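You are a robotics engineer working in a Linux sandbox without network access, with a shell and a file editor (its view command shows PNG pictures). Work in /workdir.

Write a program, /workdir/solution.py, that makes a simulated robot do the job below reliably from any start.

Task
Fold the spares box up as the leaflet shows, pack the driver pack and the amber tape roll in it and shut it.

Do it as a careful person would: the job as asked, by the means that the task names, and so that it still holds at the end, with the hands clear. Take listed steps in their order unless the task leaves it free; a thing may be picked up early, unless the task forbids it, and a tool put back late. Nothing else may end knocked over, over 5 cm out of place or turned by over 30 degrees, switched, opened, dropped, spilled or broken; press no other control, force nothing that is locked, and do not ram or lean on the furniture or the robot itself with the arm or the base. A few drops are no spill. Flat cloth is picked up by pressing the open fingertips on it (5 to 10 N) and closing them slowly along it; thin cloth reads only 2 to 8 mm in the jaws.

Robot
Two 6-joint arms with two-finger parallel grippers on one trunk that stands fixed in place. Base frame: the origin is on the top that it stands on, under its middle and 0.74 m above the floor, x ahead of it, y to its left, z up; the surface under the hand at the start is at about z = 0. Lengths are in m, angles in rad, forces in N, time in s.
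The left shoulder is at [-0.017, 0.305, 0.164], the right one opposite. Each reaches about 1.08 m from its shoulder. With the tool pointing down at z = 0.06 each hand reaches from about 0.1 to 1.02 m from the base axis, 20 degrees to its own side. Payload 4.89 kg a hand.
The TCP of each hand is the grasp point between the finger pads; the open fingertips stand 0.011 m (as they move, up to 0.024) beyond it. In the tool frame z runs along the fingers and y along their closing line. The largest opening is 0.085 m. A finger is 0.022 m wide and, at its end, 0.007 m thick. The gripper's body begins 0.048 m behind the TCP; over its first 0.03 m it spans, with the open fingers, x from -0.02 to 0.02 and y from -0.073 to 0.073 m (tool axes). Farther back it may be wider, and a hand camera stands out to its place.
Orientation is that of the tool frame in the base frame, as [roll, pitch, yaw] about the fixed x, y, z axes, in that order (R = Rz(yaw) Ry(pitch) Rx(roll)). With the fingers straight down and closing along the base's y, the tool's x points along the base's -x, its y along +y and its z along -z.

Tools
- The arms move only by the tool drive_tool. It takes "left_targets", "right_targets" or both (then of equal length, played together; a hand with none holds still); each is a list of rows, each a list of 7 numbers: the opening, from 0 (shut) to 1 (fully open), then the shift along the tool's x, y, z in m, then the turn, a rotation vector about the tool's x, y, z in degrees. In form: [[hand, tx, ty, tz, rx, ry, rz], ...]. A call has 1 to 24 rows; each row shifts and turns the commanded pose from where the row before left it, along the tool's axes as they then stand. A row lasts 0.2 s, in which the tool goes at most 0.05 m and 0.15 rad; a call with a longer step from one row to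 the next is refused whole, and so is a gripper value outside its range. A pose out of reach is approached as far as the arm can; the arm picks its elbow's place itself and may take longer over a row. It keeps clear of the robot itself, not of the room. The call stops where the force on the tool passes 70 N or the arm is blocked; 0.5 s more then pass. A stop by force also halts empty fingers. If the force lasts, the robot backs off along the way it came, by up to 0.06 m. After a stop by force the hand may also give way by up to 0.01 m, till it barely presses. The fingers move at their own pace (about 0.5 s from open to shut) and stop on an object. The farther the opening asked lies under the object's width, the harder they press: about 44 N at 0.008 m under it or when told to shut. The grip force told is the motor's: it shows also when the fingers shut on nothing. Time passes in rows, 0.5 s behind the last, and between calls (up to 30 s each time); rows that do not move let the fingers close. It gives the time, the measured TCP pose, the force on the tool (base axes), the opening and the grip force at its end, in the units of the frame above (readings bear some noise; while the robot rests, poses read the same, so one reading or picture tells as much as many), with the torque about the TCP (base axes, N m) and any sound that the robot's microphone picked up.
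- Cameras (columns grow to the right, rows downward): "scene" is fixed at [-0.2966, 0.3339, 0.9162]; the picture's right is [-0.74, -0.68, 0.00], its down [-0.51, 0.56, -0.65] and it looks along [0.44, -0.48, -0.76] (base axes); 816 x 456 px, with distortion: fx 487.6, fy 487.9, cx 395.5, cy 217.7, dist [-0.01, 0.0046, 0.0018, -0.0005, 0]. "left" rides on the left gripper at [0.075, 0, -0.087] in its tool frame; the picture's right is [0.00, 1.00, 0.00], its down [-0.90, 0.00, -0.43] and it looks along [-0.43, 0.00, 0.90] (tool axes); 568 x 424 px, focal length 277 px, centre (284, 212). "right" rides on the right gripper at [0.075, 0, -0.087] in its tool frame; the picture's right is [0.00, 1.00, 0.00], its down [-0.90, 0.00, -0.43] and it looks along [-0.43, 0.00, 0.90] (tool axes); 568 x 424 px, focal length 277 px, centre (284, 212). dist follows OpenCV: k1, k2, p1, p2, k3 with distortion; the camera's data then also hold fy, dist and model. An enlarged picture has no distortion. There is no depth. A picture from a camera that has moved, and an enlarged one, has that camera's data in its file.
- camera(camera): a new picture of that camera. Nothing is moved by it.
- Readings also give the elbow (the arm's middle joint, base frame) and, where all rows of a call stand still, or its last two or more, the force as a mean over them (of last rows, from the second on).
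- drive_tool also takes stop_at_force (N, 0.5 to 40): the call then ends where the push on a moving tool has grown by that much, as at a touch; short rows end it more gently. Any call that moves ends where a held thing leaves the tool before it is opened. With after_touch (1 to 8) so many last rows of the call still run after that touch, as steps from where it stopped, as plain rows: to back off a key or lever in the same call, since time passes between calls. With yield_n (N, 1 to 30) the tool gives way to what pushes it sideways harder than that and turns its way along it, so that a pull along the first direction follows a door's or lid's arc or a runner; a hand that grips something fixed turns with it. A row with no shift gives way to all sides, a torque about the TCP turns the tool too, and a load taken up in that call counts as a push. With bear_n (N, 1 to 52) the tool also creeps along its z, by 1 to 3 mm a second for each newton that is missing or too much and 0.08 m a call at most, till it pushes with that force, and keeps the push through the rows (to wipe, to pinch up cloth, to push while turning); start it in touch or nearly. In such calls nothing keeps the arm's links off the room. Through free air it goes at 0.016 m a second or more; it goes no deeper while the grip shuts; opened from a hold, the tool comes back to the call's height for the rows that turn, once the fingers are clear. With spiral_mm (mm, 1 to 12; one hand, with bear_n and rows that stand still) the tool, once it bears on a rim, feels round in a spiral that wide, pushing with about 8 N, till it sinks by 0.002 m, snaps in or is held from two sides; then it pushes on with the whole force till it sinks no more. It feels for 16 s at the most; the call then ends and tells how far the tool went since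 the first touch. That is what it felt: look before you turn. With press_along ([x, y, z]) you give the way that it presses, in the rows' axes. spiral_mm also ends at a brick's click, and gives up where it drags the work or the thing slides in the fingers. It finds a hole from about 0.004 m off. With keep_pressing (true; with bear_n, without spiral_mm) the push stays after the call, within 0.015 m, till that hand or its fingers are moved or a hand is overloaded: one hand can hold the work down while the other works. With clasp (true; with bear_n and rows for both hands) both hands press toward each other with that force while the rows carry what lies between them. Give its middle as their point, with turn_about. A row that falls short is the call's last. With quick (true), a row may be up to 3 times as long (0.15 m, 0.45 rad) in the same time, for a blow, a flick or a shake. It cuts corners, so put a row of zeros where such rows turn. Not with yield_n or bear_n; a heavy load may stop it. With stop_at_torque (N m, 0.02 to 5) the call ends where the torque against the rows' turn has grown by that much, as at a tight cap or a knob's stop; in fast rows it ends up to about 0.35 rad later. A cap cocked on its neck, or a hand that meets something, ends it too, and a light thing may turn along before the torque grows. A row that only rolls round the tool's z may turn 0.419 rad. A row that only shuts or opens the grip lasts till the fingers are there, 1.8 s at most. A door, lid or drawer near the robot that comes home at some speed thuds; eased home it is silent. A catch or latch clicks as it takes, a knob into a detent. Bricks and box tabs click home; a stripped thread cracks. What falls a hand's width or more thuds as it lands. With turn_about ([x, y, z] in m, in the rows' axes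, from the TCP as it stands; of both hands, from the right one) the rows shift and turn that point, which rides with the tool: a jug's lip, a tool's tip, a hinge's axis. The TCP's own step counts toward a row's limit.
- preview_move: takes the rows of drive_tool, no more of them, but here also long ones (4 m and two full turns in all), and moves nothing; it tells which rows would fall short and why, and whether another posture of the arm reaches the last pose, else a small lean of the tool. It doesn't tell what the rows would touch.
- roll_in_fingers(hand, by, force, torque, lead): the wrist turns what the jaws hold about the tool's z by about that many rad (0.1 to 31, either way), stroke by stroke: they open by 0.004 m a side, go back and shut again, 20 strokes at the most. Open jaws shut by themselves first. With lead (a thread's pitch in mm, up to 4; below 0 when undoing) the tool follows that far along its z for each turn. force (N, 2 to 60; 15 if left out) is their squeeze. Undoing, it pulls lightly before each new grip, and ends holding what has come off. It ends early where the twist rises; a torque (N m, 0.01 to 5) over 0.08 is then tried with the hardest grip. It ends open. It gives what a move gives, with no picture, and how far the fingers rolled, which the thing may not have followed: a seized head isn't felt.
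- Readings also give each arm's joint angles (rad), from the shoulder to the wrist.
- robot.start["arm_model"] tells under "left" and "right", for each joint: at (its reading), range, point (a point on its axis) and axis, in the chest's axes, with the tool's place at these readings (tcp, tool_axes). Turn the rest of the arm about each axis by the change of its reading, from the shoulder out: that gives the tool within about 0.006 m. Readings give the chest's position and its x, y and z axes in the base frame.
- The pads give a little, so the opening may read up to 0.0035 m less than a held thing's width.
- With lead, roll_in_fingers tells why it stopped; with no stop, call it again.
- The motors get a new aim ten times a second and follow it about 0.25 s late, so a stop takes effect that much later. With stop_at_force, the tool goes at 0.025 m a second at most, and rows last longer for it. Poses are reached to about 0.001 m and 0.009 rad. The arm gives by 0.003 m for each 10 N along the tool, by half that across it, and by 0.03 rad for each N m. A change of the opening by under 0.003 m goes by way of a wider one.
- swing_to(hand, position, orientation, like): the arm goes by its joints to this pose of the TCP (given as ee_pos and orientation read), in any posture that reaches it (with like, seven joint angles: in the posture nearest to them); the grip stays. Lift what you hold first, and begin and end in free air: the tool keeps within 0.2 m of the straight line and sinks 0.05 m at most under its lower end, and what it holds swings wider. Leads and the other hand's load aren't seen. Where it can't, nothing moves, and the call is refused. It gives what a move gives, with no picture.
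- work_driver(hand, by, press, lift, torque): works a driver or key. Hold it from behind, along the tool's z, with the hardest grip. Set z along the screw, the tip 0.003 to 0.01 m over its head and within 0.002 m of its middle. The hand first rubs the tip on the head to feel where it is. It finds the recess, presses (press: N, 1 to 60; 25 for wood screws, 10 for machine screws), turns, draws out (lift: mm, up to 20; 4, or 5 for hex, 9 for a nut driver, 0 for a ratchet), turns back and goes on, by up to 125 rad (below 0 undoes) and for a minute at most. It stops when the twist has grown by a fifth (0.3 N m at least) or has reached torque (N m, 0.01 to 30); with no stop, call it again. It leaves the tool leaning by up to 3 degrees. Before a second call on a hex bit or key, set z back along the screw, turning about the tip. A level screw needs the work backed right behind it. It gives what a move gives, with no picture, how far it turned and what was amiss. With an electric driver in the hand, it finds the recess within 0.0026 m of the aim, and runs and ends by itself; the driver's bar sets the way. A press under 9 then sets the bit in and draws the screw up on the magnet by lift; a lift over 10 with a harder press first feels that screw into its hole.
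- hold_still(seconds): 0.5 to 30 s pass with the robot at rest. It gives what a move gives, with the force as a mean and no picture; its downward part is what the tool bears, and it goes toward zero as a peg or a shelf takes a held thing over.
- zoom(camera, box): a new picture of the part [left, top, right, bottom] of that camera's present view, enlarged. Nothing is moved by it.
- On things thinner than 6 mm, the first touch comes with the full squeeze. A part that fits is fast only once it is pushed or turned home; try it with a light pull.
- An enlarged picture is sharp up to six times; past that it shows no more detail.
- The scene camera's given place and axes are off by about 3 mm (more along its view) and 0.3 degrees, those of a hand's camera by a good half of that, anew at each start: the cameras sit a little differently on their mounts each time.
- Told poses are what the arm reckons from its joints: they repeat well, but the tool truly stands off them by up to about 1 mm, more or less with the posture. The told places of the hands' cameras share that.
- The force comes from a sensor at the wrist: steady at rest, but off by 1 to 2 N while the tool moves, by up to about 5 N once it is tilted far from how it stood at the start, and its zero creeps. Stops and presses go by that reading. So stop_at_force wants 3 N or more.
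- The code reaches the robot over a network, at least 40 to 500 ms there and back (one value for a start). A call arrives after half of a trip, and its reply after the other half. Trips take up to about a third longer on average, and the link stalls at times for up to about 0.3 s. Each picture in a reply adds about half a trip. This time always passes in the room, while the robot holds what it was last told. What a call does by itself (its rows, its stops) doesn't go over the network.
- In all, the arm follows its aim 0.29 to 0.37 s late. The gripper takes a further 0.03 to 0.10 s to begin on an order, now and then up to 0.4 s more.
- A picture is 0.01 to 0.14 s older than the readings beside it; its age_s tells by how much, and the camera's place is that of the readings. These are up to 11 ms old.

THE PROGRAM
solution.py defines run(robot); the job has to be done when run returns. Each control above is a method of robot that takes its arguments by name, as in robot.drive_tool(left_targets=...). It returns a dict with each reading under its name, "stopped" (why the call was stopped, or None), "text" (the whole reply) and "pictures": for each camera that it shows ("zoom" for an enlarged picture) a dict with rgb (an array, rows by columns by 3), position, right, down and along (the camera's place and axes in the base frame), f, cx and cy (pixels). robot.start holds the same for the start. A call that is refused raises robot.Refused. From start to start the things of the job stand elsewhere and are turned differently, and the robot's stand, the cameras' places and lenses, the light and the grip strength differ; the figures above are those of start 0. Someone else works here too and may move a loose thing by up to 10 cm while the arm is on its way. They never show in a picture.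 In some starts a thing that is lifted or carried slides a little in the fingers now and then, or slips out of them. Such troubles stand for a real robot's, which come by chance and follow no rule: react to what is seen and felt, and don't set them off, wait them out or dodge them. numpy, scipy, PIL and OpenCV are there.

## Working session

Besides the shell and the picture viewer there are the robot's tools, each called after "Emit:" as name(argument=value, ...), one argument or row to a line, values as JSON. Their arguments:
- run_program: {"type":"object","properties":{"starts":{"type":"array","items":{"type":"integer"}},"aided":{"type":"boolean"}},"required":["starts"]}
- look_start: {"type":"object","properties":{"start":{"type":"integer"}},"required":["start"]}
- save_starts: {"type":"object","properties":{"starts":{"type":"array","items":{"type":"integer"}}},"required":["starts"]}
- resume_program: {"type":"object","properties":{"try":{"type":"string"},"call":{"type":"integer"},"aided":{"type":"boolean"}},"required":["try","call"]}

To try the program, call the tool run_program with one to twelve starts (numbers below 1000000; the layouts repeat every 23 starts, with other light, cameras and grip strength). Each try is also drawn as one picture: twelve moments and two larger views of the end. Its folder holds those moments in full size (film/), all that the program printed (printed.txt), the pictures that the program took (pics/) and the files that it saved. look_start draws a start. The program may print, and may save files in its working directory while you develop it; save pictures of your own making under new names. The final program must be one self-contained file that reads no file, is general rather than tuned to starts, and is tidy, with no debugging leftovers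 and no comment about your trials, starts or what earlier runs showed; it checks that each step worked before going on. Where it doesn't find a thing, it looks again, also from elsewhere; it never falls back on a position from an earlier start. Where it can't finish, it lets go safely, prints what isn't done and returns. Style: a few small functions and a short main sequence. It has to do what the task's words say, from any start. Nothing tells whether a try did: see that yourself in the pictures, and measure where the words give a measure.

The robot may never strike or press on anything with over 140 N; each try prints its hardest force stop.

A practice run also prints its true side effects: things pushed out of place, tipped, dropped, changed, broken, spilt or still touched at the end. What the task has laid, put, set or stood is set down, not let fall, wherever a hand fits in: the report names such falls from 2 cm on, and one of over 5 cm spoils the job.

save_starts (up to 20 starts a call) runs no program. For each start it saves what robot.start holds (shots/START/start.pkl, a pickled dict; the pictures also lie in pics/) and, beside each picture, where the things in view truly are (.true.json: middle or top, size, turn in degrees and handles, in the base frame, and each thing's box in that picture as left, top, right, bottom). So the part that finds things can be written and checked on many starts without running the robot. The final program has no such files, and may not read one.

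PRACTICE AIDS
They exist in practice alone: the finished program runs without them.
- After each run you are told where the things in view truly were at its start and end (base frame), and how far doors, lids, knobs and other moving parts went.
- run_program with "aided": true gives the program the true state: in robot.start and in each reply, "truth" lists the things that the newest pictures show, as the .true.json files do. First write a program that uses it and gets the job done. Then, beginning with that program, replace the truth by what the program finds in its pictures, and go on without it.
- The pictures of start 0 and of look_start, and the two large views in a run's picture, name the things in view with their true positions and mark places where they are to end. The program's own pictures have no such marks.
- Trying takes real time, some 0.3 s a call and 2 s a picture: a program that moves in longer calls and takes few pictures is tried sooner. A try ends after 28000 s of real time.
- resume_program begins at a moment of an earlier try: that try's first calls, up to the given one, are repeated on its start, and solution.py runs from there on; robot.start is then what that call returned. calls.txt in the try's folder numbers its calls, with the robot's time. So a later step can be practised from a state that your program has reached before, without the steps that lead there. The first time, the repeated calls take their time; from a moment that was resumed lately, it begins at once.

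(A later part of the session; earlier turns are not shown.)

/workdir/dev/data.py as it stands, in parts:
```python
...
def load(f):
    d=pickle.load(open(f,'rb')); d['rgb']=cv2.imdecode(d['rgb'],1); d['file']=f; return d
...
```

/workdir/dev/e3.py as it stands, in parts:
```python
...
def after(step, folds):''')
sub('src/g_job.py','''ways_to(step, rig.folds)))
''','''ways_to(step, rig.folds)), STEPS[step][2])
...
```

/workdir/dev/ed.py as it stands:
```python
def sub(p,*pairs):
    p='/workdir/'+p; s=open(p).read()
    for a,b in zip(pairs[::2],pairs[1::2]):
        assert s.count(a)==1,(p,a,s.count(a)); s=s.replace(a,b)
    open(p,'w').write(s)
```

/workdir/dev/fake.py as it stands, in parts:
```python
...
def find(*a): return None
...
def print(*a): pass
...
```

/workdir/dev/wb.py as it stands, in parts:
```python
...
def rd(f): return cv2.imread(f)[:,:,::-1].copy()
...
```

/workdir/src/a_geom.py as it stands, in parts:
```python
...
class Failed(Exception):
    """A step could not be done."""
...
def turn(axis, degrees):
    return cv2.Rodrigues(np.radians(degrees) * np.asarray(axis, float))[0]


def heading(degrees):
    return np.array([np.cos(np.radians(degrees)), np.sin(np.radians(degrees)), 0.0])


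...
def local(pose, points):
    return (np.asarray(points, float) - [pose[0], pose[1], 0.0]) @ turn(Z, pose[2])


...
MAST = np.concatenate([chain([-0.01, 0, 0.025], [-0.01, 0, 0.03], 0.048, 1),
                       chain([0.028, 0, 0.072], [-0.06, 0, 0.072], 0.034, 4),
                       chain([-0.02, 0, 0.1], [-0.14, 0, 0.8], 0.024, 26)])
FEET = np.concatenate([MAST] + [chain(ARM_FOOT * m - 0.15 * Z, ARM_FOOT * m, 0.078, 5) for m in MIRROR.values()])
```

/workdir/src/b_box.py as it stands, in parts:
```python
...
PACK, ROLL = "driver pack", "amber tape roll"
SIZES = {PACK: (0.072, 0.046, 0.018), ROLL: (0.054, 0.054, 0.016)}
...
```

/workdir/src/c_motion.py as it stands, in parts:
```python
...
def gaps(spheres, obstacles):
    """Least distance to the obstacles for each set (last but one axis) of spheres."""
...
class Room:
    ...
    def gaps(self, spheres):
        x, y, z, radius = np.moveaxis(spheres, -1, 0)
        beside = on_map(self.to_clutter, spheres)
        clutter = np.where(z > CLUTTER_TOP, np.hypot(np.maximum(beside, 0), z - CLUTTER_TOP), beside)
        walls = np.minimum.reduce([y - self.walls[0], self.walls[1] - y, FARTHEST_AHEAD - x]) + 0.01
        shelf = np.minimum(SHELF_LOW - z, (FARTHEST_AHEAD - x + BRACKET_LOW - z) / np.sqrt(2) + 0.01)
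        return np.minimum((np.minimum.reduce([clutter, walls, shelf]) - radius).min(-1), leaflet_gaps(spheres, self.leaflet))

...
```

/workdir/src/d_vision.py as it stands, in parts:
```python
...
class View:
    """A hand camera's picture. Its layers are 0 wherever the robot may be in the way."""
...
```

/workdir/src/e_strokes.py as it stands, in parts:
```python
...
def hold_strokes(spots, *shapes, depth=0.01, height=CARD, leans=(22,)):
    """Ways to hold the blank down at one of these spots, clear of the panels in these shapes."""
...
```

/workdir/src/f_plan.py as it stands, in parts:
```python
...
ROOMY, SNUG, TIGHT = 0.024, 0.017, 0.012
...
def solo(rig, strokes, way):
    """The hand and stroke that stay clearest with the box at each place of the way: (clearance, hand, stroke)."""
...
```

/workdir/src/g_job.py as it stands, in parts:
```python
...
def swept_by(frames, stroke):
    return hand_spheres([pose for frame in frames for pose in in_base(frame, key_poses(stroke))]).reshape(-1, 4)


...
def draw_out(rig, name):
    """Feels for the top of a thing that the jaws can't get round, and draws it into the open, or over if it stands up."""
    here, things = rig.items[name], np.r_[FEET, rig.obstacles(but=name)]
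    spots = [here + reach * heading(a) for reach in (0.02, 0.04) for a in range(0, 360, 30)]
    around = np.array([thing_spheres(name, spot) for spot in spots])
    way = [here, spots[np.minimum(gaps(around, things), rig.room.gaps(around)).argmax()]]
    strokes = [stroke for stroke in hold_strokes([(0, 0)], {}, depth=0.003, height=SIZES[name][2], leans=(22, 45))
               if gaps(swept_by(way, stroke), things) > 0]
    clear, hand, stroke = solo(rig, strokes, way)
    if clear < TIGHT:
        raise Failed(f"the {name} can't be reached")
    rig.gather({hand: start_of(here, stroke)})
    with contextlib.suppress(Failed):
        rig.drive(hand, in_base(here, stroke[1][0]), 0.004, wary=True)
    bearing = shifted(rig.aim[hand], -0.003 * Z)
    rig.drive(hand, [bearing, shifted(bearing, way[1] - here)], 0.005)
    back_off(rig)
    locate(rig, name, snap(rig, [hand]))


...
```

View /workdir/tmp/a.png

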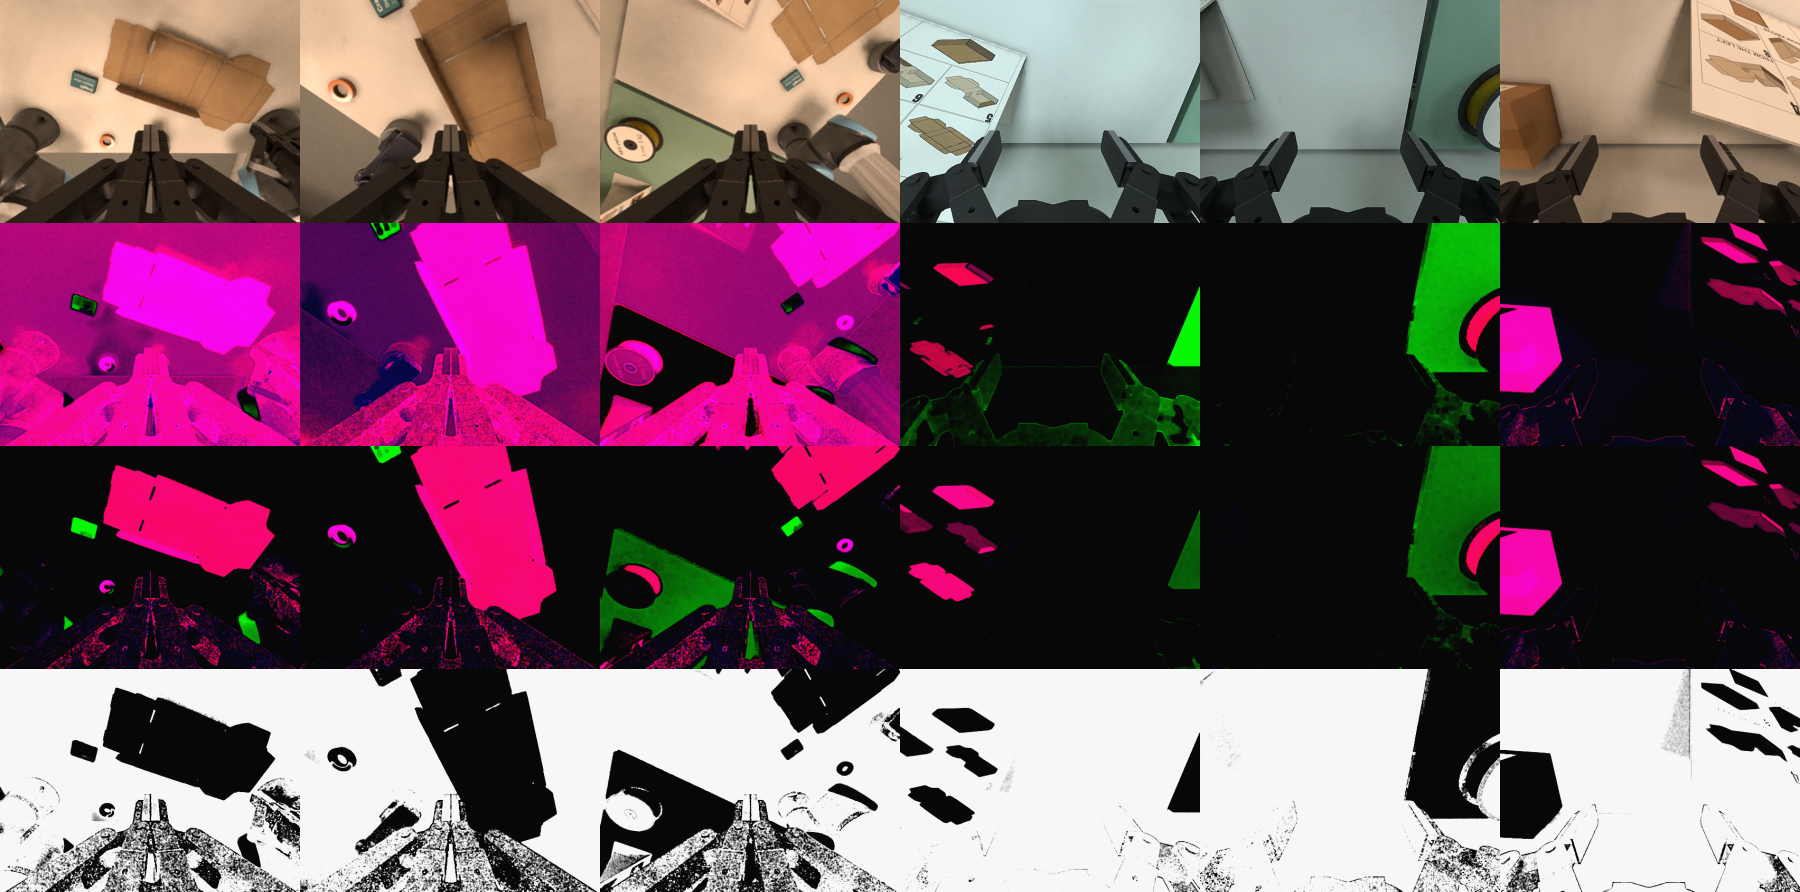

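```bash
cd /workdir && cat dev/reach.py; cat dev/fake.py | head -40; cat > dev/p209.py <<'E'
from data import *
from wb import rd
for n in ('429_left','436_left','451_left','459_left','470_left'):
    f='/workdir/runs/127_start209/pics/'+n; p=json.load(open(f+'.json')); p['rgb']=rd(f+'.png')
    v=View(p,np.zeros(3),FEET,0.0); print(n,find([v],PACK), find([View(p,np.zeros(3),MAST,0.0)],PACK))
E
cd dev; python p209.py
```

```text
from rp import *
import rp
rp.print=lambda *a:0
RUN,ST=int(sys.argv[1]),int(sys.argv[2]); IDX=int(sys.argv[3])
def one(a):
    x,y,yaw=a; rig=replay(RUN,ST,IDX); nm=PACK
    p=np.array([x,y,yaw]); s=thing_spheres(nm,p)*[1,1,0.3,1]
    if min(gaps(s,np.r_[FEET,rig.obstacles(nm),box_spheres(rig.box,rig.folds,.02,0)]),rig.room.gaps(s))<-0.002 or on_map(rig.room.to_edge,p)<0.03: return ' '
    rig.items[nm]=p; rig.gather({})
    for n in range(5):
        if plan_carry(rig,nm,rig.items[nm],[berth(rig.box,nm)]): return '.1234'[n]
        spots = free_spots(rig, nm, FEET, lambda ball: -np.linalg.norm(ball[0, :2] - rig.box[:2]))[:12]
        if plan_carry(rig,nm,rig.items[nm],spots): return ':abcd'[n]
        log=[]; d=rig.drive
        def drive(hand,path,*a,**k):
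            if a and a[0]==0.005: log.append(path[1][0]-path[0][0])
            return d(hand,path,*a,**k)
        rig.drive=drive
        try: draw_out(rig,nm)
        except Failed as e: return 'X' if 'reached' in str(e) else 'W'
        rig.drive=d; rig.items[nm]=rig.items[nm]+log[0]
    return '?'
if __name__=='__main__':
    xs=eval(sys.argv[4]); ys=eval(sys.argv[5]); G=np.random.default_rng(0)
    with mp.Pool(2) as p:
        for x in xs: builtins.print('%5.2f'%x,''.join(p.map(one,[(x,y,float(sys.argv[6]) if sys.argv[6:] else G.uniform(0,180)) for y in ys],1)),flush=True)
import sys,json,glob,pickle,time,traceback,multiprocessing as mp
exec(open('/workdir/dev/lay.py').read().split("if __name__")[0])
np.set_printoptions(precision=2,suppress=True,linewidth=200)
class Fake:
    class Refused(Exception): pass
    def __init__(s,k):
        d=pickle.load(open(f'/workdir/shots/{k}/start.pkl','rb')); s.t=0; s.calls=0
        s.P={h:(np.array(d[h+'_ee_pos']),Rotation.from_euler('xyz',d[h+'_orientation']).as_matrix(),0.085) for h in HANDS}; s.start=s.rep()
    def rep(s):
        r={'stopped':None,'text':'click','t':s.t}
        for h,(p,R,g) in s.P.items():
            q=joints_for(h,p,R)
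            r.update({h+'_ee_pos':p,h+'_orientation':Rotation.from_matrix(R).as_euler('xyz'),h+'_opening':g,h+'_contact_force':[0,0,20],h+'_joint angles':np.insert(q,2,0)})
        return r
    def drive_tool(s,**k):
        for h in HANDS:
            for row in k.get(h+'_targets',[]):
                p,R,g=s.P[h]; s.P[h]=(p+R@row[1:4],R@Rotation.from_rotvec(np.radians(row[4:])).as_matrix(),row[0]*0.085); s.t+=0.2
        s.t+=0.7; s.calls+=1; return s.rep()
    def hold_still(s,seconds): s.t+=seconds; return s.rep()
def make(k):
    l=layout(k); rig=Rig(Fake(k)); rig.box=l['box']; rig.room.leaflet=l['leaflet']; y=l['box'][1]
    if k in (1,6):
        rig.room.walls=(-1.5,{1:0.535,6:0.78}[k]); rig.room.to_edge={1:0.29,6:0.39}[k]-MAP[...,0]; rig.room.leaflet=np.array({1:(-0.17,-0.25,95),6:(-0.04,0,85)}[k],float)
    else:
        w={12:-0.58,14:-0.58}.get(k,max(y-0.72,-0.92)); rig.room.walls=(w,1.5); rig.room.to_edge=np.minimum(MAP[...,0]+0.1,w+1.42-MAP[...,1])
        rig.room.to_clutter=np.hypot(np.maximum(0.54-MAP[...,0],0),np.maximum(MAP[...,1]-(w+0.3),0))
    for h in HANDS: rig.drive(h,[shifted(rig.aim[h],(0.42-rig.aim[h][0][2])*Z,0.0)])
    return rig,l
def snap(rig,h=0): return []
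def look(rig,*s):
    watch(rig, box_spheres(rig.box, rig.folds, 0.1, 0)[:, :3],0); rig.box=rig.box+rig.random.normal(size=3)*[0.0015,0.0015,0.4]; return []
def find(*a): return None
def confirm(rig): pass
def locate(*a): pass
OUT=[]
import builtins
def print(*a): pass
def logged(name,f):
    g=globals()[name]
429_left [ 0.12  0.27 -7.2 ] [ 0.12  0.27 -7.2 ]
436_left [ 0.08  0.31 84.6 ] [ 0.08  0.32 90.  ]
451_left [  0.08   0.3  158.  ] [ 0.08  0.32 99.6 ]
459_left [ 0.08  0.27 90.2 ] [ 0.08  0.28 89.8 ]
470_left [ 0.09  0.27 88.4 ] [ 0.09  0.28 90.6 ]
```

```bash
cd /workdir/dev && cat > ring.py <<'E'
import sys
sys.argv=[sys.argv[0],sys.argv[1],sys.argv[2],'-12']
exec(open('/workdir/dev/reach.py').read().split("if __name__")[0].replace("<-0.002 or","<-0.012 or"))
def touch(c,r,a,yaw):
    u=heading(a); h=np.array([0.036,0.023])
    for d in np.arange(r,r+0.1,0.001):
        if np.linalg.norm(np.maximum(abs((turn(Z,-yaw)@u)[:2]*d)-h,0))>=r: return (c[0]+d*u[0],c[1]+d*u[1],yaw)
if __name__=='__main__':
    with mp.Pool(2) as p:
        for c,r,A in (((0.06,0.42),0.074,range(-160,21,15)),((0,0),0.05,range(30,151,15))):
            for rel in (0,45,90):
                builtins.print(c,rel,''.join(p.map(one,[touch(c,r,a,a+rel) for a in A],1)),flush=True)
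E
time python ring.py 126 94
```

```text
(0.06, 0.42) 0  111111111.11
(0.06, 0.42) 45   aaaaaa11aaa
(0.06, 0.42) 90 XXXXXXXXXXXXX
(0, 0) 0 ...11.   
(0, 0) 45 ...1::   
(0, 0) 90 ::::::   
real	0m55.346s
user	1m40.926s
sys	0m0.507s
```

```bash
cd /workdir/dev && python - <<'E'
from ed import sub
sub('src/g_job.py','''    strokes = [stroke for stroke in hold_strokes([(0, 0)], {}, depth=0.003, height=SIZES[name][2], leans=(22, 45))
               if gaps(swept_by(way, stroke), things) > 0]
    clear, hand, stroke = solo(rig, strokes, way)
    if clear < TIGHT:
        raise Failed(f"the {name} can't be reached")
''','''    ahead = local(here, way[1])[:2] / np.linalg.norm(way[1] - here)
    for off_middle in (0, 0.012, 0.02):
        presses = hold_strokes([off_middle * ahead], {}, depth=0.003, height=SIZES[name][2], leans=(22, 45))
        clear, hand, stroke = solo(rig, [press for press in presses if gaps(swept_by(way, press), things) > 0], way)
        if clear >= TIGHT:
            break
    else:
        raise Failed(f"the {name} can't be reached")
''')
E
time python ring.py 126 94
```

```text
(0.06, 0.42) 0  111111111.11
(0.06, 0.42) 45   aaaaaa11aaa
(0.06, 0.42) 90 aaaaaaaaaaaaa
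(0, 0) 0 ...11.   
(0, 0) 45 ...1::   
(0, 0) 90 ::::::   
real	1m9.135s
user	2m6.688s
sys	0m0.567s
```

```bash
cd /workdir && dev/b spy && cat dev/s
```

```text
#!/usr/bin/env python3
"""compact summary of the newest run (or run number)"""
import sys,glob,re,os
D=glob.glob('/workdir/runs/*'); n=int(sys.argv[1]) if sys.argv[1:] else max(int(os.path.basename(d).split('_')[0]) for d in D)
for d in sorted(glob.glob(f'/workdir/runs/{n:03d}_*'),key=lambda d:int(d.split('start')[1])):
    k=int(d.split('start')[1]); out=f'[{k}={k%23}]'; worst=0
    for l in open(d+'/log.txt'):
        l=l.strip()
        if l.startswith('# '): out+=' '+l[2:].replace('front ear','FE').replace('back ear','BE').replace('carry amber tape ','').replace('carry driver ','').replace('side','S').replace('wing','W')
        elif l.startswith('<t='):
            m=re.search(r'n=(\d+) a=([\d.]+)>(?: e=(\S+))?(.*)',l)
            if int(m[1])>2 or float(m[2])<0.94: out+=f'(n{m[1]} a{m[2]})'
            if m[3]: worst=max(worst,*[abs(float(x)) for x in m[3].split(',')[:2]])
            R={'S':(80,93),'FE':(78,92),'BE':(80,95),'W':(87,99),'FL':(64,92),'BK':(5,92)}
            for nm,a,b in re.findall(r'(\S+)=(-?\d+)/(-?\d+)',m[4]):
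                lo,hi=R.get(nm.rstrip('+-'),(0,0)); a=int(a)
                if not(lo<=a<=hi) and not (nm[1]=='E' and -14<a<2) and not (nm,round(a/10)) in (('FR',3),('FR',9),('RIM',5),('RIM',9),('RIM',10),('IN',0),('IN',8),('IN',9),('LID',9),('LID',0)) and a!=0: out+=f'<{nm}={a}/{b}>'
        elif l.startswith('!'): out+=' cc' if 'click, click' in l else ' {'+re.sub(r'stopped in row \d+ \(\w+ hand\): |the force on the tool | hand out of reach.*can','',l[2:])[:70]+'}'
        elif l.startswith('leaflet'): out+=' '+re.sub(r'\s+',' ',l.split('] ',1)[1] if l[8]=='[' else l).split(' off')[0]
        elif l.startswith(('<','Looking')): pass
        else: out+=' ['+l[:150]+']'
    print(out,f'err {worst}')
```

Emit:
run_program(
  starts=[211,3044,3086,3067,123,3090,192,3078,3042,3052],
  aided=true,
)

```text
start 211: the program ran to its end; ended at 921 s after 421 calls; force stops 0; side effects: none; picture: runs/133_start211/film.png
truly, at the start (base frame, m): spares box middle [0.248, -0.04, 0.002], turned 160.0 degrees; driver pack middle [0.223, 0.221, 0.009], turned 68.0 degrees; spares box inside top [0.248, -0.042, 0.003], turned 160.0 degrees; amber tape roll middle [0.004, 0.179, 0.008], turned 50.0 degrees; box leaflet middle [0.564, -0.037, 0.133], turned -85.0 degrees; spares box left front ear middle [0.39, 0.022, 0.002], turned to -0.0 degrees (shut 90.0, open 0.0); spares box left side middle [0.354, -0.079, 0.002], turned to 0.0 degrees (shut 90.0, open 0.0); spares box left back ear middle [0.317, -0.179, 0.002], turned to 0.0 degrees (shut 90.0, open 0.0); spares box front wall middle [0.285, 0.06, 0.002], turned to -0.0 degrees (shut 90.0, open 0.0); spares box wall top middle [0.295, 0.087, 0.002], turned to -0.0 degrees (shut 90.0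, open 0.0); spares box inner wall middle [0.305, 0.114, 0.002], turned to -0.0 degrees (shut 90.0, open 0.0)
truly, at the end (base frame, m): spares box left lid wing middle [0.405, 0.175, 0.034], turned to 90.0 degrees (shut 90.0, open 0.0); spares box right lid wing middle [0.258, 0.243, 0.034], turned to 94.1 degrees (shut 90.0, open 0.0); spares box left side middle [0.411, 0.176, 0.027], turned to 89.4 degrees (shut 90.0, open 0.0); spares box lid middle [0.329, 0.206, 0.053], turned to 91.9 degrees (shut 90.0, open 0.0); spares box right side middle [0.254, 0.249, 0.027], turned to 89.4 degrees (shut 90.0, open 0.0); spares box wall top middle [0.366, 0.284, 0.052], turned to 91.4 degrees (shut 90.0, open 0.0); spares box lid flap middle [0.362, 0.276, 0.033], turned to 87.7 degrees (shut 90.0, open 0.0); spares box inner wall middle [0.364, 0.28, 0.027], turned to 87.8 degrees (shut 90.0, open 0.0); spares box front wall middle [0.367, 0.287, 0.027], turned to 89.4 degrees (shut 90.0, open 0.0); spares box back wall middle [0.298, 0.138, 0.027], turned to 87.5 degrees (shut 90.0, open 0.0); box leaflet middle [0.564, -0.037, 0.133], turned -85.0 degrees
truly, parts that move: spares box left front ear turns from 90 (shut) to 0 (open) degrees: -0 at the start, -14.8 to 140.5 on the way, 89.6 at the end; spares box left side turns from 90 (shut) to 0 (open) degrees: 0 at the start, 0 to 141.7 on the way, 89.4 at the end; spares box left back ear turns from 90 (shut) to 0 (open) degrees: 0 at the start, -14.8 to 150.7 on the way, 89.4 at the end; spares box front wall turns from 90 (shut) to 0 (open) degrees: -0 at the start, -0.2 to 90.5 on the way, 89.4 at the end; spares box wall top turns from 90 (shut) to 0 (open) degrees: -0 at the start, -0 to 97.4 on the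 way, 91.4 at the end; spares box inner wall turns from 90 (shut) to 0 (open) degrees: -0 at the start, -0 to 108.2 on the way, 87.8 at the end; spares box back wall turns from 90 (shut) to 0 (open) degrees: -0 at the start, -0.2 to 90.5 on the way, 87.5 at the end; spares box lid turns from 90 (shut) to 0 (open) degrees: 0 at the start, -2.7 to 91.9 on the way, 91.9 at the end

start 3044: the program ran to its end; ended at 1051 s after 471 calls; force stops 0; side effects: none; picture: runs/133_start3044/film.png
truly, at the start (base frame, m): spares box middle [0.094, -0.157, 0.002], turned 168.0 degrees; driver pack middle [0.145, 0.138, 0.009], turned 166.0 degrees; spares box inside top [0.094, -0.159, 0.003], turned 168.0 degrees; amber tape roll middle [0.289, 0.036, 0.008], turned 73.0 degrees; box leaflet middle [0.519, -0.136, 0.133], turned -108.0 degrees; spares box left back ear middle [0.181, -0.286, 0.002], turned to 0.0 degrees (shut 90.0, open 0.0); spares box left side middle [0.204, -0.181, 0.002], turned to 0.0 degrees (shut 90.0, open 0.0); spares box left lid wing middle [0.148, -0.387, 0.002], turned to 0.0 degrees (shut 90.0, open 0.0); spares box left front ear middle [0.226, -0.076, 0.002], turned to -0.0 degrees (shut 90.0, open 0.0)
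truly, at the end (base frame, m): spares box wall top middle [0.432, 0.264, 0.052], turned to 91.7 degrees (shut 90.0, open 0.0); spares box lid middle [0.374, 0.201, 0.054], turned to 91.5 degrees (shut 90.0, open 0.0); spares box lid flap middle [0.427, 0.258, 0.034], turned to 88.0 degrees (shut 90.0, open 0.0); spares box inner wall middle [0.43, 0.261, 0.027], turned to 87.5 degrees (shut 90.0, open 0.0); spares box front wall middle [0.435, 0.266, 0.027], turned to 89.4 degrees (shut 90.0, open 0.0); spares box left lid wing middle [0.436, 0.149, 0.034], turned to 95.7 degrees (shut 90.0, open 0.0); spares box back wall middle [0.323, 0.145, 0.027], turned to 87.5 degrees (shut 90.0, open 0.0); spares box left side middle [0.443, 0.147, 0.027], turned to 89.5 degrees (shut 90.0, open 0.0); spares box right lid wing middle [0.316, 0.259, 0.034], turned to 90.0 degrees (shut 90.0, open 0.0); spares box right side middle [0.315, 0.265, 0.027], turned to 89.5 degrees (shut 90.0, open 0.0); box leaflet middle [0.519, -0.136, 0.133], turned -108.0 degrees
truly, parts that move: spares box left back ear turns from 90 (shut) to 0 (open) degrees: 0 at the start, -19.8 to 150.2 on the way, 89.4 at the end; spares box left side turns from 90 (shut) to 0 (open) degrees: 0 at the start, 0 to 143.2 on the way, 89.5 at the end; spares box left lid wing turns from 90 (shut) to 0 (open) degrees: 0 at the start, 0 to 160 on the way, 95.7 at the end; spares box left front ear turns from 90 (shut) to 0 (open) degrees: -0 at the start, -19.8 to 141.6 on the way, 89.6 at the end; spares box front wall turns from 90 (shut) to 0 (open) degrees: -0 at the start, -0.1 to 90.5 on the way, 89.4 at the end; spares box back wall turns from 90 (shut) to 0 (open) degrees: -0 at the start, -0.2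 to 90.5 on the way, 87.5 at the end; spares box right side turns from 90 (shut) to 0 (open) degrees: 0 at the start, 0 to 141.8 on the way, 89.5 at the end; spares box wall top turns from 90 (shut) to 0 (open) degrees: -0 at the start, -0 to 97.1 on the way, 91.7 at the end

start 3086: the program ran to its end; ended at 1004 s after 422 calls; force stops 0; side effects: none; picture: runs/133_start3086/film.png
truly, at the start (base frame, m): spares box middle [0.248, -0.04, 0.002], turned 160.0 degrees; spares box inside top [0.248, -0.042, 0.003], turned 160.0 degrees; amber tape roll middle [0.004, 0.179, 0.008], turned 50.0 degrees; box leaflet middle [0.564, -0.037, 0.133], turned -85.0 degrees; spares box left front ear middle [0.39, 0.022, 0.002], turned to -0.0 degrees (shut 90.0, open 0.0); spares box left side middle [0.354, -0.079, 0.002], turned to 0.0 degrees (shut 90.0, open 0.0); spares box left back ear middle [0.317, -0.179, 0.002], turned to 0.0 degrees (shut 90.0, open 0.0); spares box front wall middle [0.285, 0.06, 0.002], turned to -0.0 degrees (shut 90.0, open 0.0); spares box wall top middle [0.295, 0.087, 0.002], turned to -0.0 degrees (shut 90.0, open 0.0); spares box inner wall middle [0.305, 0.114, 0.002], turned to -0.0 degrees (shut 90.0, open 0.0)
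truly, at the end (base frame, m): spares box inside top [0.279, 0.105, 0.003], turned 173.0 degrees; spares box wall top middle [0.289, 0.184, 0.052], turned to 92.8 degrees (shut 90.0, open 0.0); spares box lid middle [0.279, 0.099, 0.053], turned to 92.1 degrees (shut 90.0, open 0.0); spares box lid flap middle [0.288, 0.176, 0.033], turned to 87.5 degrees (shut 90.0, open 0.0); spares box inner wall middle [0.289, 0.181, 0.027], turned to 86.4 degrees (shut 90.0, open 0.0); spares box front wall middle [0.289, 0.188, 0.027], turned to 89.5 degrees (shut 90.0, open 0.0); spares box right lid wing middle [0.199, 0.112, 0.033], turned to 93.1 degrees (shut 90.0, open 0.0); spares box right side middle [0.194, 0.117, 0.027], turned to 89.6 degrees (shut 90.0, open 0.0); spares box back wall middle [0.27, 0.024, 0.027], turned to 87.5 degrees (shut 90.0, open 0.0); spares box left lid wing middle [0.361, 0.093, 0.033], turned to 90.1 degrees (shut 90.0, open 0.0); spares box left side middle [0.366, 0.096, 0.027], turned to 89.6 degrees (shut 90.0, open 0.0); box leaflet middle [0.564, -0.037, 0.133], turned -85.0 degrees
truly, parts that move: spares box left front ear turns from 90 (shut) to 0 (open) degrees: -0 at the start, -13.2 to 142 on the way, 89.6 at the end; spares box left side turns from 90 (shut) to 0 (open) degrees: 0 at the start, 0 to 140.9 on the way, 89.6 at the end; spares box left back ear turns from 90 (shut) to 0 (open) degrees: 0 at the start, -13.1 to 149.3 on the way, 89.4 at the end; spares box front wall turns from 90 (shut) to 0 (open) degrees: -0 at the start, -0.1 to 90.5 on the way, 89.5 at the end; spares box wall top turns from 90 (shut) to 0 (open) degrees: -0 at the start, -0 to 97.5 on the way, 92.8 at the end; spares box inner wall turns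 from 90 (shut) to 0 (open) degrees: -0 at the start, -0 to 109.2 on the way, 86.4 at the end; spares box back wall turns from 90 (shut) to 0 (open) degrees: -0 at the start, -0.2 to 90.5 on the way, 87.5 at the end; spares box lid turns from 90 (shut) to 0 (open) degrees: 0 at the start, -2.7 to 92.1 on the way, 92.1 at the end

start 3067: the program ran to its end; ended at 956 s after 450 calls; force stops 0; side effects: none; picture: runs/133_start3067/film.png
truly, at the start (base frame, m): spares box middle [0.094, -0.157, 0.002], turned 168.0 degrees; driver pack middle [0.145, 0.138, 0.009], turned 166.0 degrees; spares box inside top [0.094, -0.159, 0.003], turned 168.0 degrees; amber tape roll middle [0.289, 0.036, 0.008], turned 73.0 degrees; box leaflet middle [0.519, -0.136, 0.133], turned -108.0 degrees; motor carton middle [0.63, -0.74, 0.06], turned -94.0 degrees; spares box left front ear middle [0.226, -0.076, 0.002], turned to -0.0 degrees (shut 90.0, open 0.0)
truly, at the end (base frame, m): spares box middle [0.348, 0.241, 0.002], turned 153.0 degrees; spares box lid middle [0.345, 0.235, 0.053], turned to 92.3 degrees (shut 90.0, open 0.0); spares box right lid wing middle [0.273, 0.275, 0.033], turned to 89.9 degrees (shut 90.0, open 0.0); spares box right side middle [0.271, 0.281, 0.027], turned to 89.6 degrees (shut 90.0, open 0.0); spares box left lid wing middle [0.417, 0.2, 0.033], turned to 94.6 degrees (shut 90.0, open 0.0); spares box back wall middle [0.31, 0.168, 0.027], turned to 87.5 degrees (shut 90.0, open 0.0); spares box left side middle [0.425, 0.201, 0.027], turned to 89.6 degrees (shut 90.0, open 0.0); spares box wall top middle [0.384, 0.311, 0.052], turned to 92.5 degrees (shut 90.0, open 0.0); spares box lid flap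 middle [0.38, 0.303, 0.032], turned to 87.3 degrees (shut 90.0, open 0.0); spares box inner wall middle [0.382, 0.307, 0.027], turned to 86.7 degrees (shut 90.0, open 0.0); spares box front wall middle [0.386, 0.314, 0.027], turned to 89.5 degrees (shut 90.0, open 0.0); box leaflet middle [0.519, -0.136, 0.133], turned -108.0 degrees
truly, parts that move: spares box left front ear turns from 90 (shut) to 0 (open) degrees: -0 at the start, -18.7 to 140.6 on the way, 89.6 at the end; spares box left side turns from 90 (shut) to 0 (open) degrees: 0 at the start, 0 to 142.8 on the way, 89.6 at the end; spares box front wall turns from 90 (shut) to 0 (open) degrees: -0 at the start, -0.2 to 90.4 on the way, 89.5 at the end; spares box back wall turns from 90 (shut) to 0 (open) degrees: -0 at the start, -0.5 to 90.5 on the way, 87.5 at the end; spares box right side turns from 90 (shut) to 0 (open) degrees: 0 at the start, 0 to 140.9 on the way, 89.6 at the end; spares box wall top turns from 90 (shut) to 0 (open) degrees: -0 at the start, -0 to 97.2 on the way, 92.5 at the end; spares box right front ear turns from 90 (shut) to 0 (open) degrees: -0 at the start, -13 to 139.1 on the way, 89.6 at the end; spares box left back ear turns from 90 (shut) to 0 (open) degrees: 0 at the start, -18.7 to 151 on the way, 89.4 at the end

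start 123: the program ran to its end; ended at 1098 s after 466 calls; force stops 1, the hardest at 70 N; side effects: none; picture: runs/133_start123/film.png
truly, at the start (base frame, m): spares box middle [0.094, -0.157, 0.002], turned 168.0 degrees; driver pack middle [0.145, 0.138, 0.009], turned 166.0 degrees; amber tape roll middle [0.289, 0.036, 0.008], turned 73.0 degrees; box leaflet middle [0.519, -0.136, 0.133], turned -108.0 degrees; motor carton middle [0.63, -0.74, 0.06], turned -94.0 degrees
truly, at the end (base frame, m): spares box middle [0.355, 0.185, 0.002], turned 144.0 degrees; spares box wall top middle [0.4, 0.249, 0.052], turned to 91.4 degrees (shut 90.0, open 0.0); spares box lid middle [0.35, 0.179, 0.054], turned to 91.6 degrees (shut 90.0, open 0.0); spares box right lid wing middle [0.286, 0.23, 0.034], turned to 89.9 degrees (shut 90.0, open 0.0); spares box left lid wing middle [0.418, 0.135, 0.034], turned to 95.5 degrees (shut 90.0, open 0.0); spares box right side middle [0.284, 0.235, 0.027], turned to 89.5 degrees (shut 90.0, open 0.0); spares box lid flap middle [0.396, 0.242, 0.034], turned to 87.9 degrees (shut 90.0, open 0.0); spares box left side middle [0.425, 0.134, 0.027], turned to 89.5 degrees (shut 90.0, open 0.0); spares box inner wall middle [0.398, 0.245, 0.027], turned to 87.8 degrees (shut 90.0, open 0.0); spares box front wall middle [0.402, 0.251, 0.027], turned to 89.4 degrees (shut 90.0, open 0.0); spares box right back ear middle [0.262, 0.155, 0.027], turned to 89.7 degrees (shut 90.0, open 0.0); spares box back wall middle [0.307, 0.117, 0.027], turned to 87.5 degrees (shut 90.0, open 0.0); spares box left back ear middle [0.356, 0.087, 0.027], turned to 89.4 degrees (shut 90.0, open 0.0); box leaflet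 middle [0.519, -0.136, 0.133], turned -108.0 degrees
truly, parts that move: spares box left side turns from 90 (shut) to 0 (open) degrees: 0 at the start, 0 to 143.4 on the way, 89.5 at the end; spares box front wall turns from 90 (shut) to 0 (open) degrees: -0 at the start, -0.1 to 90.5 on the way, 89.4 at the end; spares box back wall turns from 90 (shut) to 0 (open) degrees: -0 at the start, -0.3 to 90.5 on the way, 87.5 at the end; spares box right side turns from 90 (shut) to 0 (open) degrees: 0 at the start, 0 to 141.5 on the way, 89.5 at the end; spares box wall top turns from 90 (shut) to 0 (open) degrees: -0 at the start, -0 to 96.9 on the way, 91.4 at the end; spares box left front ear turns from 90 (shut) to 0 (open) degrees: -0 at the start, -20.3 to 140.2 on the way, 89.6 at the end; spares box right front ear turns from 90 (shut) to 0 (open) degrees: -0 at the start, -14.3 to 138.9 on the way, 89.6 at the end; spares box left back ear turns from 90 (shut) to 0 (open) degrees: 0 at the start, -20.3 to 151.2 on the way, 89.4 at the end

start 3090: the program ran to its end; ended at 1118 s after 488 calls; force stops 0; side effects: none; picture: runs/133_start3090/film.png
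truly, at the start (base frame, m): spares box middle [0.094, -0.157, 0.002], turned 168.0 degrees; driver pack middle [0.145, 0.138, 0.009], turned 166.0 degrees; spares box inside top [0.094, -0.159, 0.003], turned 168.0 degrees; amber tape roll middle [0.289, 0.036, 0.008], turned 73.0 degrees; box leaflet middle [0.519, -0.136, 0.133], turned -108.0 degrees; spares box left front ear middle [0.226, -0.076, 0.002], turned to -0.0 degrees (shut 90.0, open 0.0)
truly, at the end (base frame, m): spares box wall top middle [0.382, 0.145, 0.052], turned to 91.7 degrees (shut 90.0, open 0.0); spares box lid flap middle [0.379, 0.138, 0.033], turned to 87.5 degrees (shut 90.0, open 0.0); spares box front wall middle [0.383, 0.149, 0.027], turned to 89.4 degrees (shut 90.0, open 0.0); spares box inner wall middle [0.38, 0.142, 0.027], turned to 87.5 degrees (shut 90.0, open 0.0); spares box back wall middle [0.324, -0.005, 0.027], turned to 87.5 degrees (shut 90.0, open 0.0); spares box lid middle [0.351, 0.065, 0.053], turned to 92.1 degrees (shut 90.0, open 0.0); spares box right lid wing middle [0.277, 0.097, 0.033], turned to 93.0 degrees (shut 90.0, open 0.0); spares box left lid wing middle [0.429, 0.039, 0.033], turned to 90.4 degrees (shut 90.0, open 0.0); spares box left side middle [0.435, 0.041, 0.027], turned to 89.5 degrees (shut 90.0, open 0.0); spares box right side middle [0.273, 0.103, 0.027], turned to 89.4 degrees (shut 90.0, open 0.0); box leaflet middle [0.519, -0.136, 0.133], turned -108.0 degrees
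truly, parts that move: spares box left front ear turns from 90 (shut) to 0 (open) degrees: -0 at the start, -20.4 to 140.2 on the way, 89.6 at the end; spares box left side turns from 90 (shut) to 0 (open) degrees: 0 at the start, 0 to 143.4 on the way, 89.5 at the end; spares box front wall turns from 90 (shut) to 0 (open) degrees: -0 at the start, -0.6 to 90.5 on the way, 89.4 at the end; spares box wall top turns from 90 (shut) to 0 (open) degrees: -0 at the start, -0 to 97.7 on the way, 91.7 at the end; spares box inner wall turns from 90 (shut) to 0 (open) degrees: -0 at the start, -0 to 107.7 on the way, 87.5 at the end; spares box left back ear turns from 90 (shut) to 0 (open) degrees: 0 at the start, -20.3 to 148.3 on the way, 89.4 at the end; spares box right side turns from 90 (shut) to 0 (open) degrees: 0 at the start, 0 to 141 on the way, 89.4 at the end; spares box right front ear turns from 90 (shut) to 0 (open) degrees: -0 at the start, -13.3 to 142.4 on the way, 89.6 at the end

start 192: the program ran to its end; ended at 1002 s after 453 calls; force stops 0; side effects: none; picture: runs/133_start192/film.png
truly, at the start (base frame, m): spares box middle [0.094, -0.157, 0.002], turned 168.0 degrees; driver pack middle [0.145, 0.138, 0.009], turned 166.0 degrees; spares box inside top [0.094, -0.159, 0.003], turned 168.0 degrees; amber tape roll middle [0.289, 0.036, 0.008], turned 73.0 degrees; box leaflet middle [0.519, -0.136, 0.133], turned -108.0 degrees
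truly, at the end (base frame, m): spares box middle [0.365, 0.133, 0.002], turned 132.0 degrees; spares box lid middle [0.36, 0.128, 0.053], turned to 91.8 degrees (shut 90.0, open 0.0); spares box right lid wing middle [0.307, 0.191, 0.034], turned to 89.9 degrees (shut 90.0, open 0.0); spares box back wall middle [0.304, 0.077, 0.027], turned to 87.5 degrees (shut 90.0, open 0.0); spares box right side middle [0.307, 0.197, 0.027], turned to 89.4 degrees (shut 90.0, open 0.0); spares box left lid wing middle [0.416, 0.071, 0.034], turned to 96.1 degrees (shut 90.0, open 0.0); spares box left side middle [0.424, 0.069, 0.027], turned to 89.4 degrees (shut 90.0, open 0.0); spares box wall top middle [0.423, 0.186, 0.053], turned to 90.8 degrees (shut 90.0, open 0.0); spares box lid flap middle [0.417, 0.18, 0.033], turned to 87.8 degrees (shut 90.0, open 0.0); spares box inner wall middle [0.421, 0.183, 0.027], turned to 88.4 degrees (shut 90.0, open 0.0); spares box front wall middle [0.426, 0.188, 0.027], turned to 89.4 degrees (shut 90.0, open 0.0); box leaflet middle [0.519, -0.136, 0.133], turned -108.0 degrees
truly, parts that move: spares box left side turns from 90 (shut) to 0 (open) degrees: 0 at the start, 0 to 141.6 on the way, 89.4 at the end; spares box front wall turns from 90 (shut) to 0 (open) degrees: -0 at the start, -0.1 to 90.5 on the way, 89.4 at the end; spares box back wall turns from 90 (shut) to 0 (open) degrees: -0 at the start, -0.3 to 90.5 on the way, 87.5 at the end; spares box right side turns from 90 (shut) to 0 (open) degrees: 0 at the start, 0 to 140.6 on the way, 89.4 at the end; spares box wall top turns from 90 (shut) to 0 (open) degrees: -0 at the start, -0 to 96.9 on the way, 90.8 at the end; spares box left front ear turns from 90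 (shut) to 0 (open) degrees: -0 at the start, -14.6 to 140.3 on the way, 89.6 at the end; spares box right front ear turns from 90 (shut) to 0 (open) degrees: -0 at the start, -12.4 to 142.2 on the way, 89.6 at the end; spares box left back ear turns from 90 (shut) to 0 (open) degrees: 0 at the start, -14.6 to 150.2 on the way, 89.4 at the end

start 3078: the program ran to its end; ended at 1017 s after 432 calls; force stops 0; side effects: none; picture: runs/133_start3078/film.png
truly, at the start (base frame, m): spares box middle [0.193, -0.157, 0.002], turned 157.0 degrees; driver pack middle [0.386, 0.22, 0.009], turned 67.0 degrees; spares box inside top [0.192, -0.158, 0.003], turned 157.0 degrees; amber tape roll middle [0.071, 0.214, 0.008], turned -169.0 degrees; box leaflet middle [0.495, -0.212, 0.133], turned -85.0 degrees; spares box left front ear middle [0.338, -0.102, 0.002], turned to -0.0 degrees (shut 90.0, open 0.0); spares box left side middle [0.296, -0.201, 0.002], turned to 0.0 degrees (shut 90.0, open 0.0); spares box left back ear middle [0.254, -0.299, 0.002], turned to 0.0 degrees (shut 90.0, open 0.0); spares box front wall middle [0.235, -0.058, 0.002], turned to -0.0 degrees (shut 90.0, open 0.0); spares box wall top middle [0.246, -0.031, 0.002], turned to -0.0 degrees (shut 90.0, open 0.0); spares box inner wall middle [0.257, -0.005, 0.002], turned to -0.0 degrees (shut 90.0, open 0.0); spares box back wall middle [0.151, -0.255, 0.002], turned to -0.0 degrees (shut 90.0, open 0.0); spares box left lid wing middle [0.203, -0.392, 0.002], turned to 0.0 degrees (shut 90.0, open 0.0); spares box right front ear middle [0.132, -0.014, 0.002], turned to -0.0 degrees (shut 90.0, open 0.0); spares box right side middle [0.09, -0.113, 0.002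], turned to 0.0 degrees (shut 90.0, open 0.0)
truly, at the end (base frame, m): spares box inside top [0.331, 0.201, 0.003], turned 141.0 degrees; spares box lid middle [0.327, 0.197, 0.053], turned to 92.0 degrees (shut 90.0, open 0.0); spares box right lid wing middle [0.267, 0.251, 0.034], turned to 92.9 degrees (shut 90.0, open 0.0); spares box wall top middle [0.382, 0.263, 0.052], turned to 92.0 degrees (shut 90.0, open 0.0); spares box right side middle [0.265, 0.258, 0.027], turned to 89.4 degrees (shut 90.0, open 0.0); spares box left lid wing middle [0.393, 0.148, 0.034], turned to 90.7 degrees (shut 90.0, open 0.0); spares box left side middle [0.399, 0.147, 0.027], turned to 89.4 degrees (shut 90.0, open 0.0); spares box lid flap middle [0.377, 0.257, 0.033], turned to 87.6 degrees (shut 90.0, open 0.0); spares box inner wall middle [0.379, 0.26, 0.027], turned to 87.2 degrees (shut 90.0, open 0.0); spares box front wall middle [0.384, 0.266, 0.027], turned to 89.4 degrees (shut 90.0, open 0.0); spares box back wall middle [0.28, 0.139, 0.027], turned to 87.5 degrees (shut 90.0, open 0.0); box leaflet middle [0.495, -0.212, 0.133], turned -85.0 degrees
truly, parts that move: spares box left front ear turns from 90 (shut) to 0 (open) degrees: -0 at the start, -18.8 to 139.3 on the way, 89.6 at the end; spares box left side turns from 90 (shut) to 0 (open) degrees: 0 at the start, 0 to 142.8 on the way, 89.4 at the end; spares box left back ear turns from 90 (shut) to 0 (open) degrees: 0 at the start, -18.7 to 149.7 on the way, 89.4 at the end; spares box front wall turns from 90 (shut) to 0 (open) degrees: -0 at the start, -0.1 to 90.3 on the way, 89.4 at the end; spares box wall top turns from 90 (shut) to 0 (open) degrees: -0 at the start, -0 to 96.9 on the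 way, 92 at the end; spares box inner wall turns from 90 (shut) to 0 (open) degrees: -0 at the start, -0 to 108.1 on the way, 87.2 at the end; spares box back wall turns from 90 (shut) to 0 (open) degrees: -0 at the start, -0.4 to 90.5 on the way, 87.5 at the end; spares box left lid wing turns from 90 (shut) to 0 (open) degrees: 0 at the start, 0 to 159.6 on the way, 90.7 at the end

start 3042: the program ran to its end; ended at 1024 s after 445 calls; force stops 0; side effects: none; picture: runs/133_start3042/film.png
truly, at the start (base frame, m): spares box middle [0.222, 0.001, 0.002], turned -37.0 degrees; driver pack middle [0.051, -0.194, 0.009], turned -41.0 degrees; spares box inside top [0.223, 0.003, 0.003], turned -37.0 degrees; amber tape roll middle [0.325, -0.196, 0.008], turned 6.0 degrees; spares box right lid wing middle [0.431, 0.109, 0.002], turned to 0.0 degrees (shut 90.0, open 0.0); spares box right back ear middle [0.375, 0.019, 0.002], turned to 0.0 degrees (shut 90.0, open 0.0); spares box lid middle [0.348, 0.168, 0.002], turned to -0.0 degrees (shut 90.0, open 0.0); spares box lid flap middle [0.407, 0.246, 0.002], turned to 0.0 degrees (shut 90.0, open 0.0); spares box back wall middle [0.286, 0.087, 0.002], turned to -0.0 degrees (shut 90.0, open 0.0); spares box right side middle [0.311, -0.066, 0.002], turned to 0.0 degrees (shut 90.0, open 0.0); spares box left lid wing middle [0.269, 0.232, 0.002], turned to 0.0 degrees (shut 90.0, open 0.0)
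truly, at the end (base frame, m): spares box middle [0.286, -0.064, 0.002], turned 2.0 degrees; spares box wall top middle [0.289, -0.142, 0.052], turned to 92.6 degrees (shut 90.0, open 0.0); spares box lid middle [0.286, -0.056, 0.053], turned to 91.8 degrees (shut 90.0, open 0.0); spares box left lid wing middle [0.205, -0.062, 0.034], turned to 91.2 degrees (shut 90.0, open 0.0); spares box lid flap middle [0.289, -0.134, 0.033], turned to 87.7 degrees (shut 90.0, open 0.0); spares box back wall middle [0.284, 0.019, 0.027], turned to 87.5 degrees (shut 90.0, open 0.0); spares box left side middle [0.2, -0.066, 0.027], turned to 89.6 degrees (shut 90.0, open 0.0); spares box right lid wing middle [0.368, -0.057, 0.034], turned to 90.5 degrees (shut 90.0, open 0.0); spares box front wall middle [0.289, -0.145, 0.027], turned to 89.5 degrees (shut 90.0, open 0.0); spares box inner wall middle [0.289, -0.138, 0.027], turned to 86.6 degrees (shut 90.0, open 0.0); spares box right side middle [0.373, -0.061, 0.027], turned to 89.6 degrees (shut 90.0, open 0.0); box leaflet middle [-0.16, 0.084, 0.133], turned 91.0 degrees
truly, parts that move: spares box right lid wing turns from 90 (shut) to 0 (open) degrees: 0 at the start, 0 to 160.4 on the way, 90.5 at the end; spares box right back ear turns from 90 (shut) to 0 (open) degrees: 0 at the start, -27.7 to 148.8 on the way, 89.4 at the end; spares box lid turns from 90 (shut) to 0 (open) degrees: -0 at the start, -2.6 to 91.8 on the way, 91.8 at the end; spares box lid flap turns from 90 (shut) to 0 (open) degrees: 0 at the start, 0 to 126.6 on the way, 87.7 at the end; spares box back wall turns from 90 (shut) to 0 (open) degrees: -0 at the start, -0.2 to 90.5 on the way, 87.5 at the end; spares box right side turns from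 90 (shut) to 0 (open) degrees: 0 at the start, 0 to 146.1 on the way, 89.6 at the end; spares box left lid wing turns from 90 (shut) to 0 (open) degrees: 0 at the start, 0 to 152.9 on the way, 91.2 at the end; spares box left back ear turns from 90 (shut) to 0 (open) degrees: 0 at the start, -13.7 to 148.2 on the way, 89.4 at the end

start 3052: the program ran to its end; ended at 1043 s after 430 calls; force stops 0; side effects: none; picture: runs/133_start3052/film.png
truly, at the start (base frame, m): spares box middle [0.175, -0.055, 0.002], turned -178.0 degrees; spares box inside top [0.175, -0.057, 0.003], turned -178.0 degrees; amber tape roll middle [0.245, 0.208, 0.008], turned 70.0 degrees; box leaflet middle [0.527, -0.122, 0.133], turned -91.0 degrees; spares box left side middle [0.287, -0.052, 0.002], turned to 0.0 degrees (shut 90.0, open 0.0); spares box left back ear middle [0.29, -0.159, 0.002], turned to 0.0 degrees (shut 90.0, open 0.0); spares box left front ear middle [0.284, 0.055, 0.002], turned to -0.0 degrees (shut 90.0, open 0.0); spares box left lid wing middle [0.282, -0.265, 0.002], turned to 0.0 degrees (shut 90.0, open 0.0)
truly, at the end (base frame, m): spares box middle [0.321, 0.032, 0.002], turned 180.0 degrees; spares box right lid wing middle [0.239, 0.029, 0.034], turned to 90.1 degrees (shut 90.0, open 0.0); spares box left lid wing middle [0.401, 0.029, 0.034], turned to 95.5 degrees (shut 90.0, open 0.0); spares box right side middle [0.235, 0.032, 0.027], turned to 89.7 degrees (shut 90.0, open 0.0); spares box left side middle [0.408, 0.032, 0.027], turned to 89.7 degrees (shut 90.0, open 0.0); spares box lid middle [0.321, 0.025, 0.053], turned to 92.0 degrees (shut 90.0, open 0.0); spares box wall top middle [0.321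, 0.111, 0.052], turned to 92.9 degrees (shut 90.0, open 0.0); spares box right back ear middle [0.263, -0.046, 0.027], turned to 89.4 degrees (shut 90.0, open 0.0); spares box lid flap middle [0.321, 0.103, 0.033], turned to 87.6 degrees (shut 90.0, open 0.0); box leaflet middle [0.527, -0.122, 0.133], turned -91.0 degrees; spares box inner wall middle [0.321, 0.107, 0.027], turned to 86.3 degrees (shut 90.0, open 0.0); spares box front wall middle [0.321, 0.114, 0.027], turned to 89.5 degrees (shut 90.0, open 0.0); spares box back wall middle [0.321, -0.05, 0.027], turned to 87.5 degrees (shut 90.0, open 0.0)
truly, parts that move: spares box left side turns from 90 (shut) to 0 (open) degrees: 0 at the start, 0 to 143.9 on the way, 89.7 at the end; spares box left back ear turns from 90 (shut) to 0 (open) degrees: 0 at the start, -21.8 to 152 on the way, 89.4 at the end; spares box left front ear turns from 90 (shut) to 0 (open) degrees: -0 at the start, -21.8 to 142.3 on the way, 89.6 at the end; spares box left lid wing turns from 90 (shut) to 0 (open) degrees: 0 at the start, 0 to 159.8 on the way, 95.5 at the end; spares box back wall turns from 90 (shut) to 0 (open) degrees: -0 at the start, -0.4 to 90.5 on the way, 87.5 at the end; spares box lid turns from 90 (shut) to 0 (open) degrees: 0 at the start, -2.7 to 92 on the way, 92 at the end; spares box right back ear turns from 90 (shut) to 0 (open) degrees: 0 at the start, -13.9 to 148.4 on the way, 89.4 at the end; spares box right lid wing turns from 90 (shut) to 0 (open) degrees: 0 at the start, 0 to 156.3 on the way, 90.1 at the end
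```

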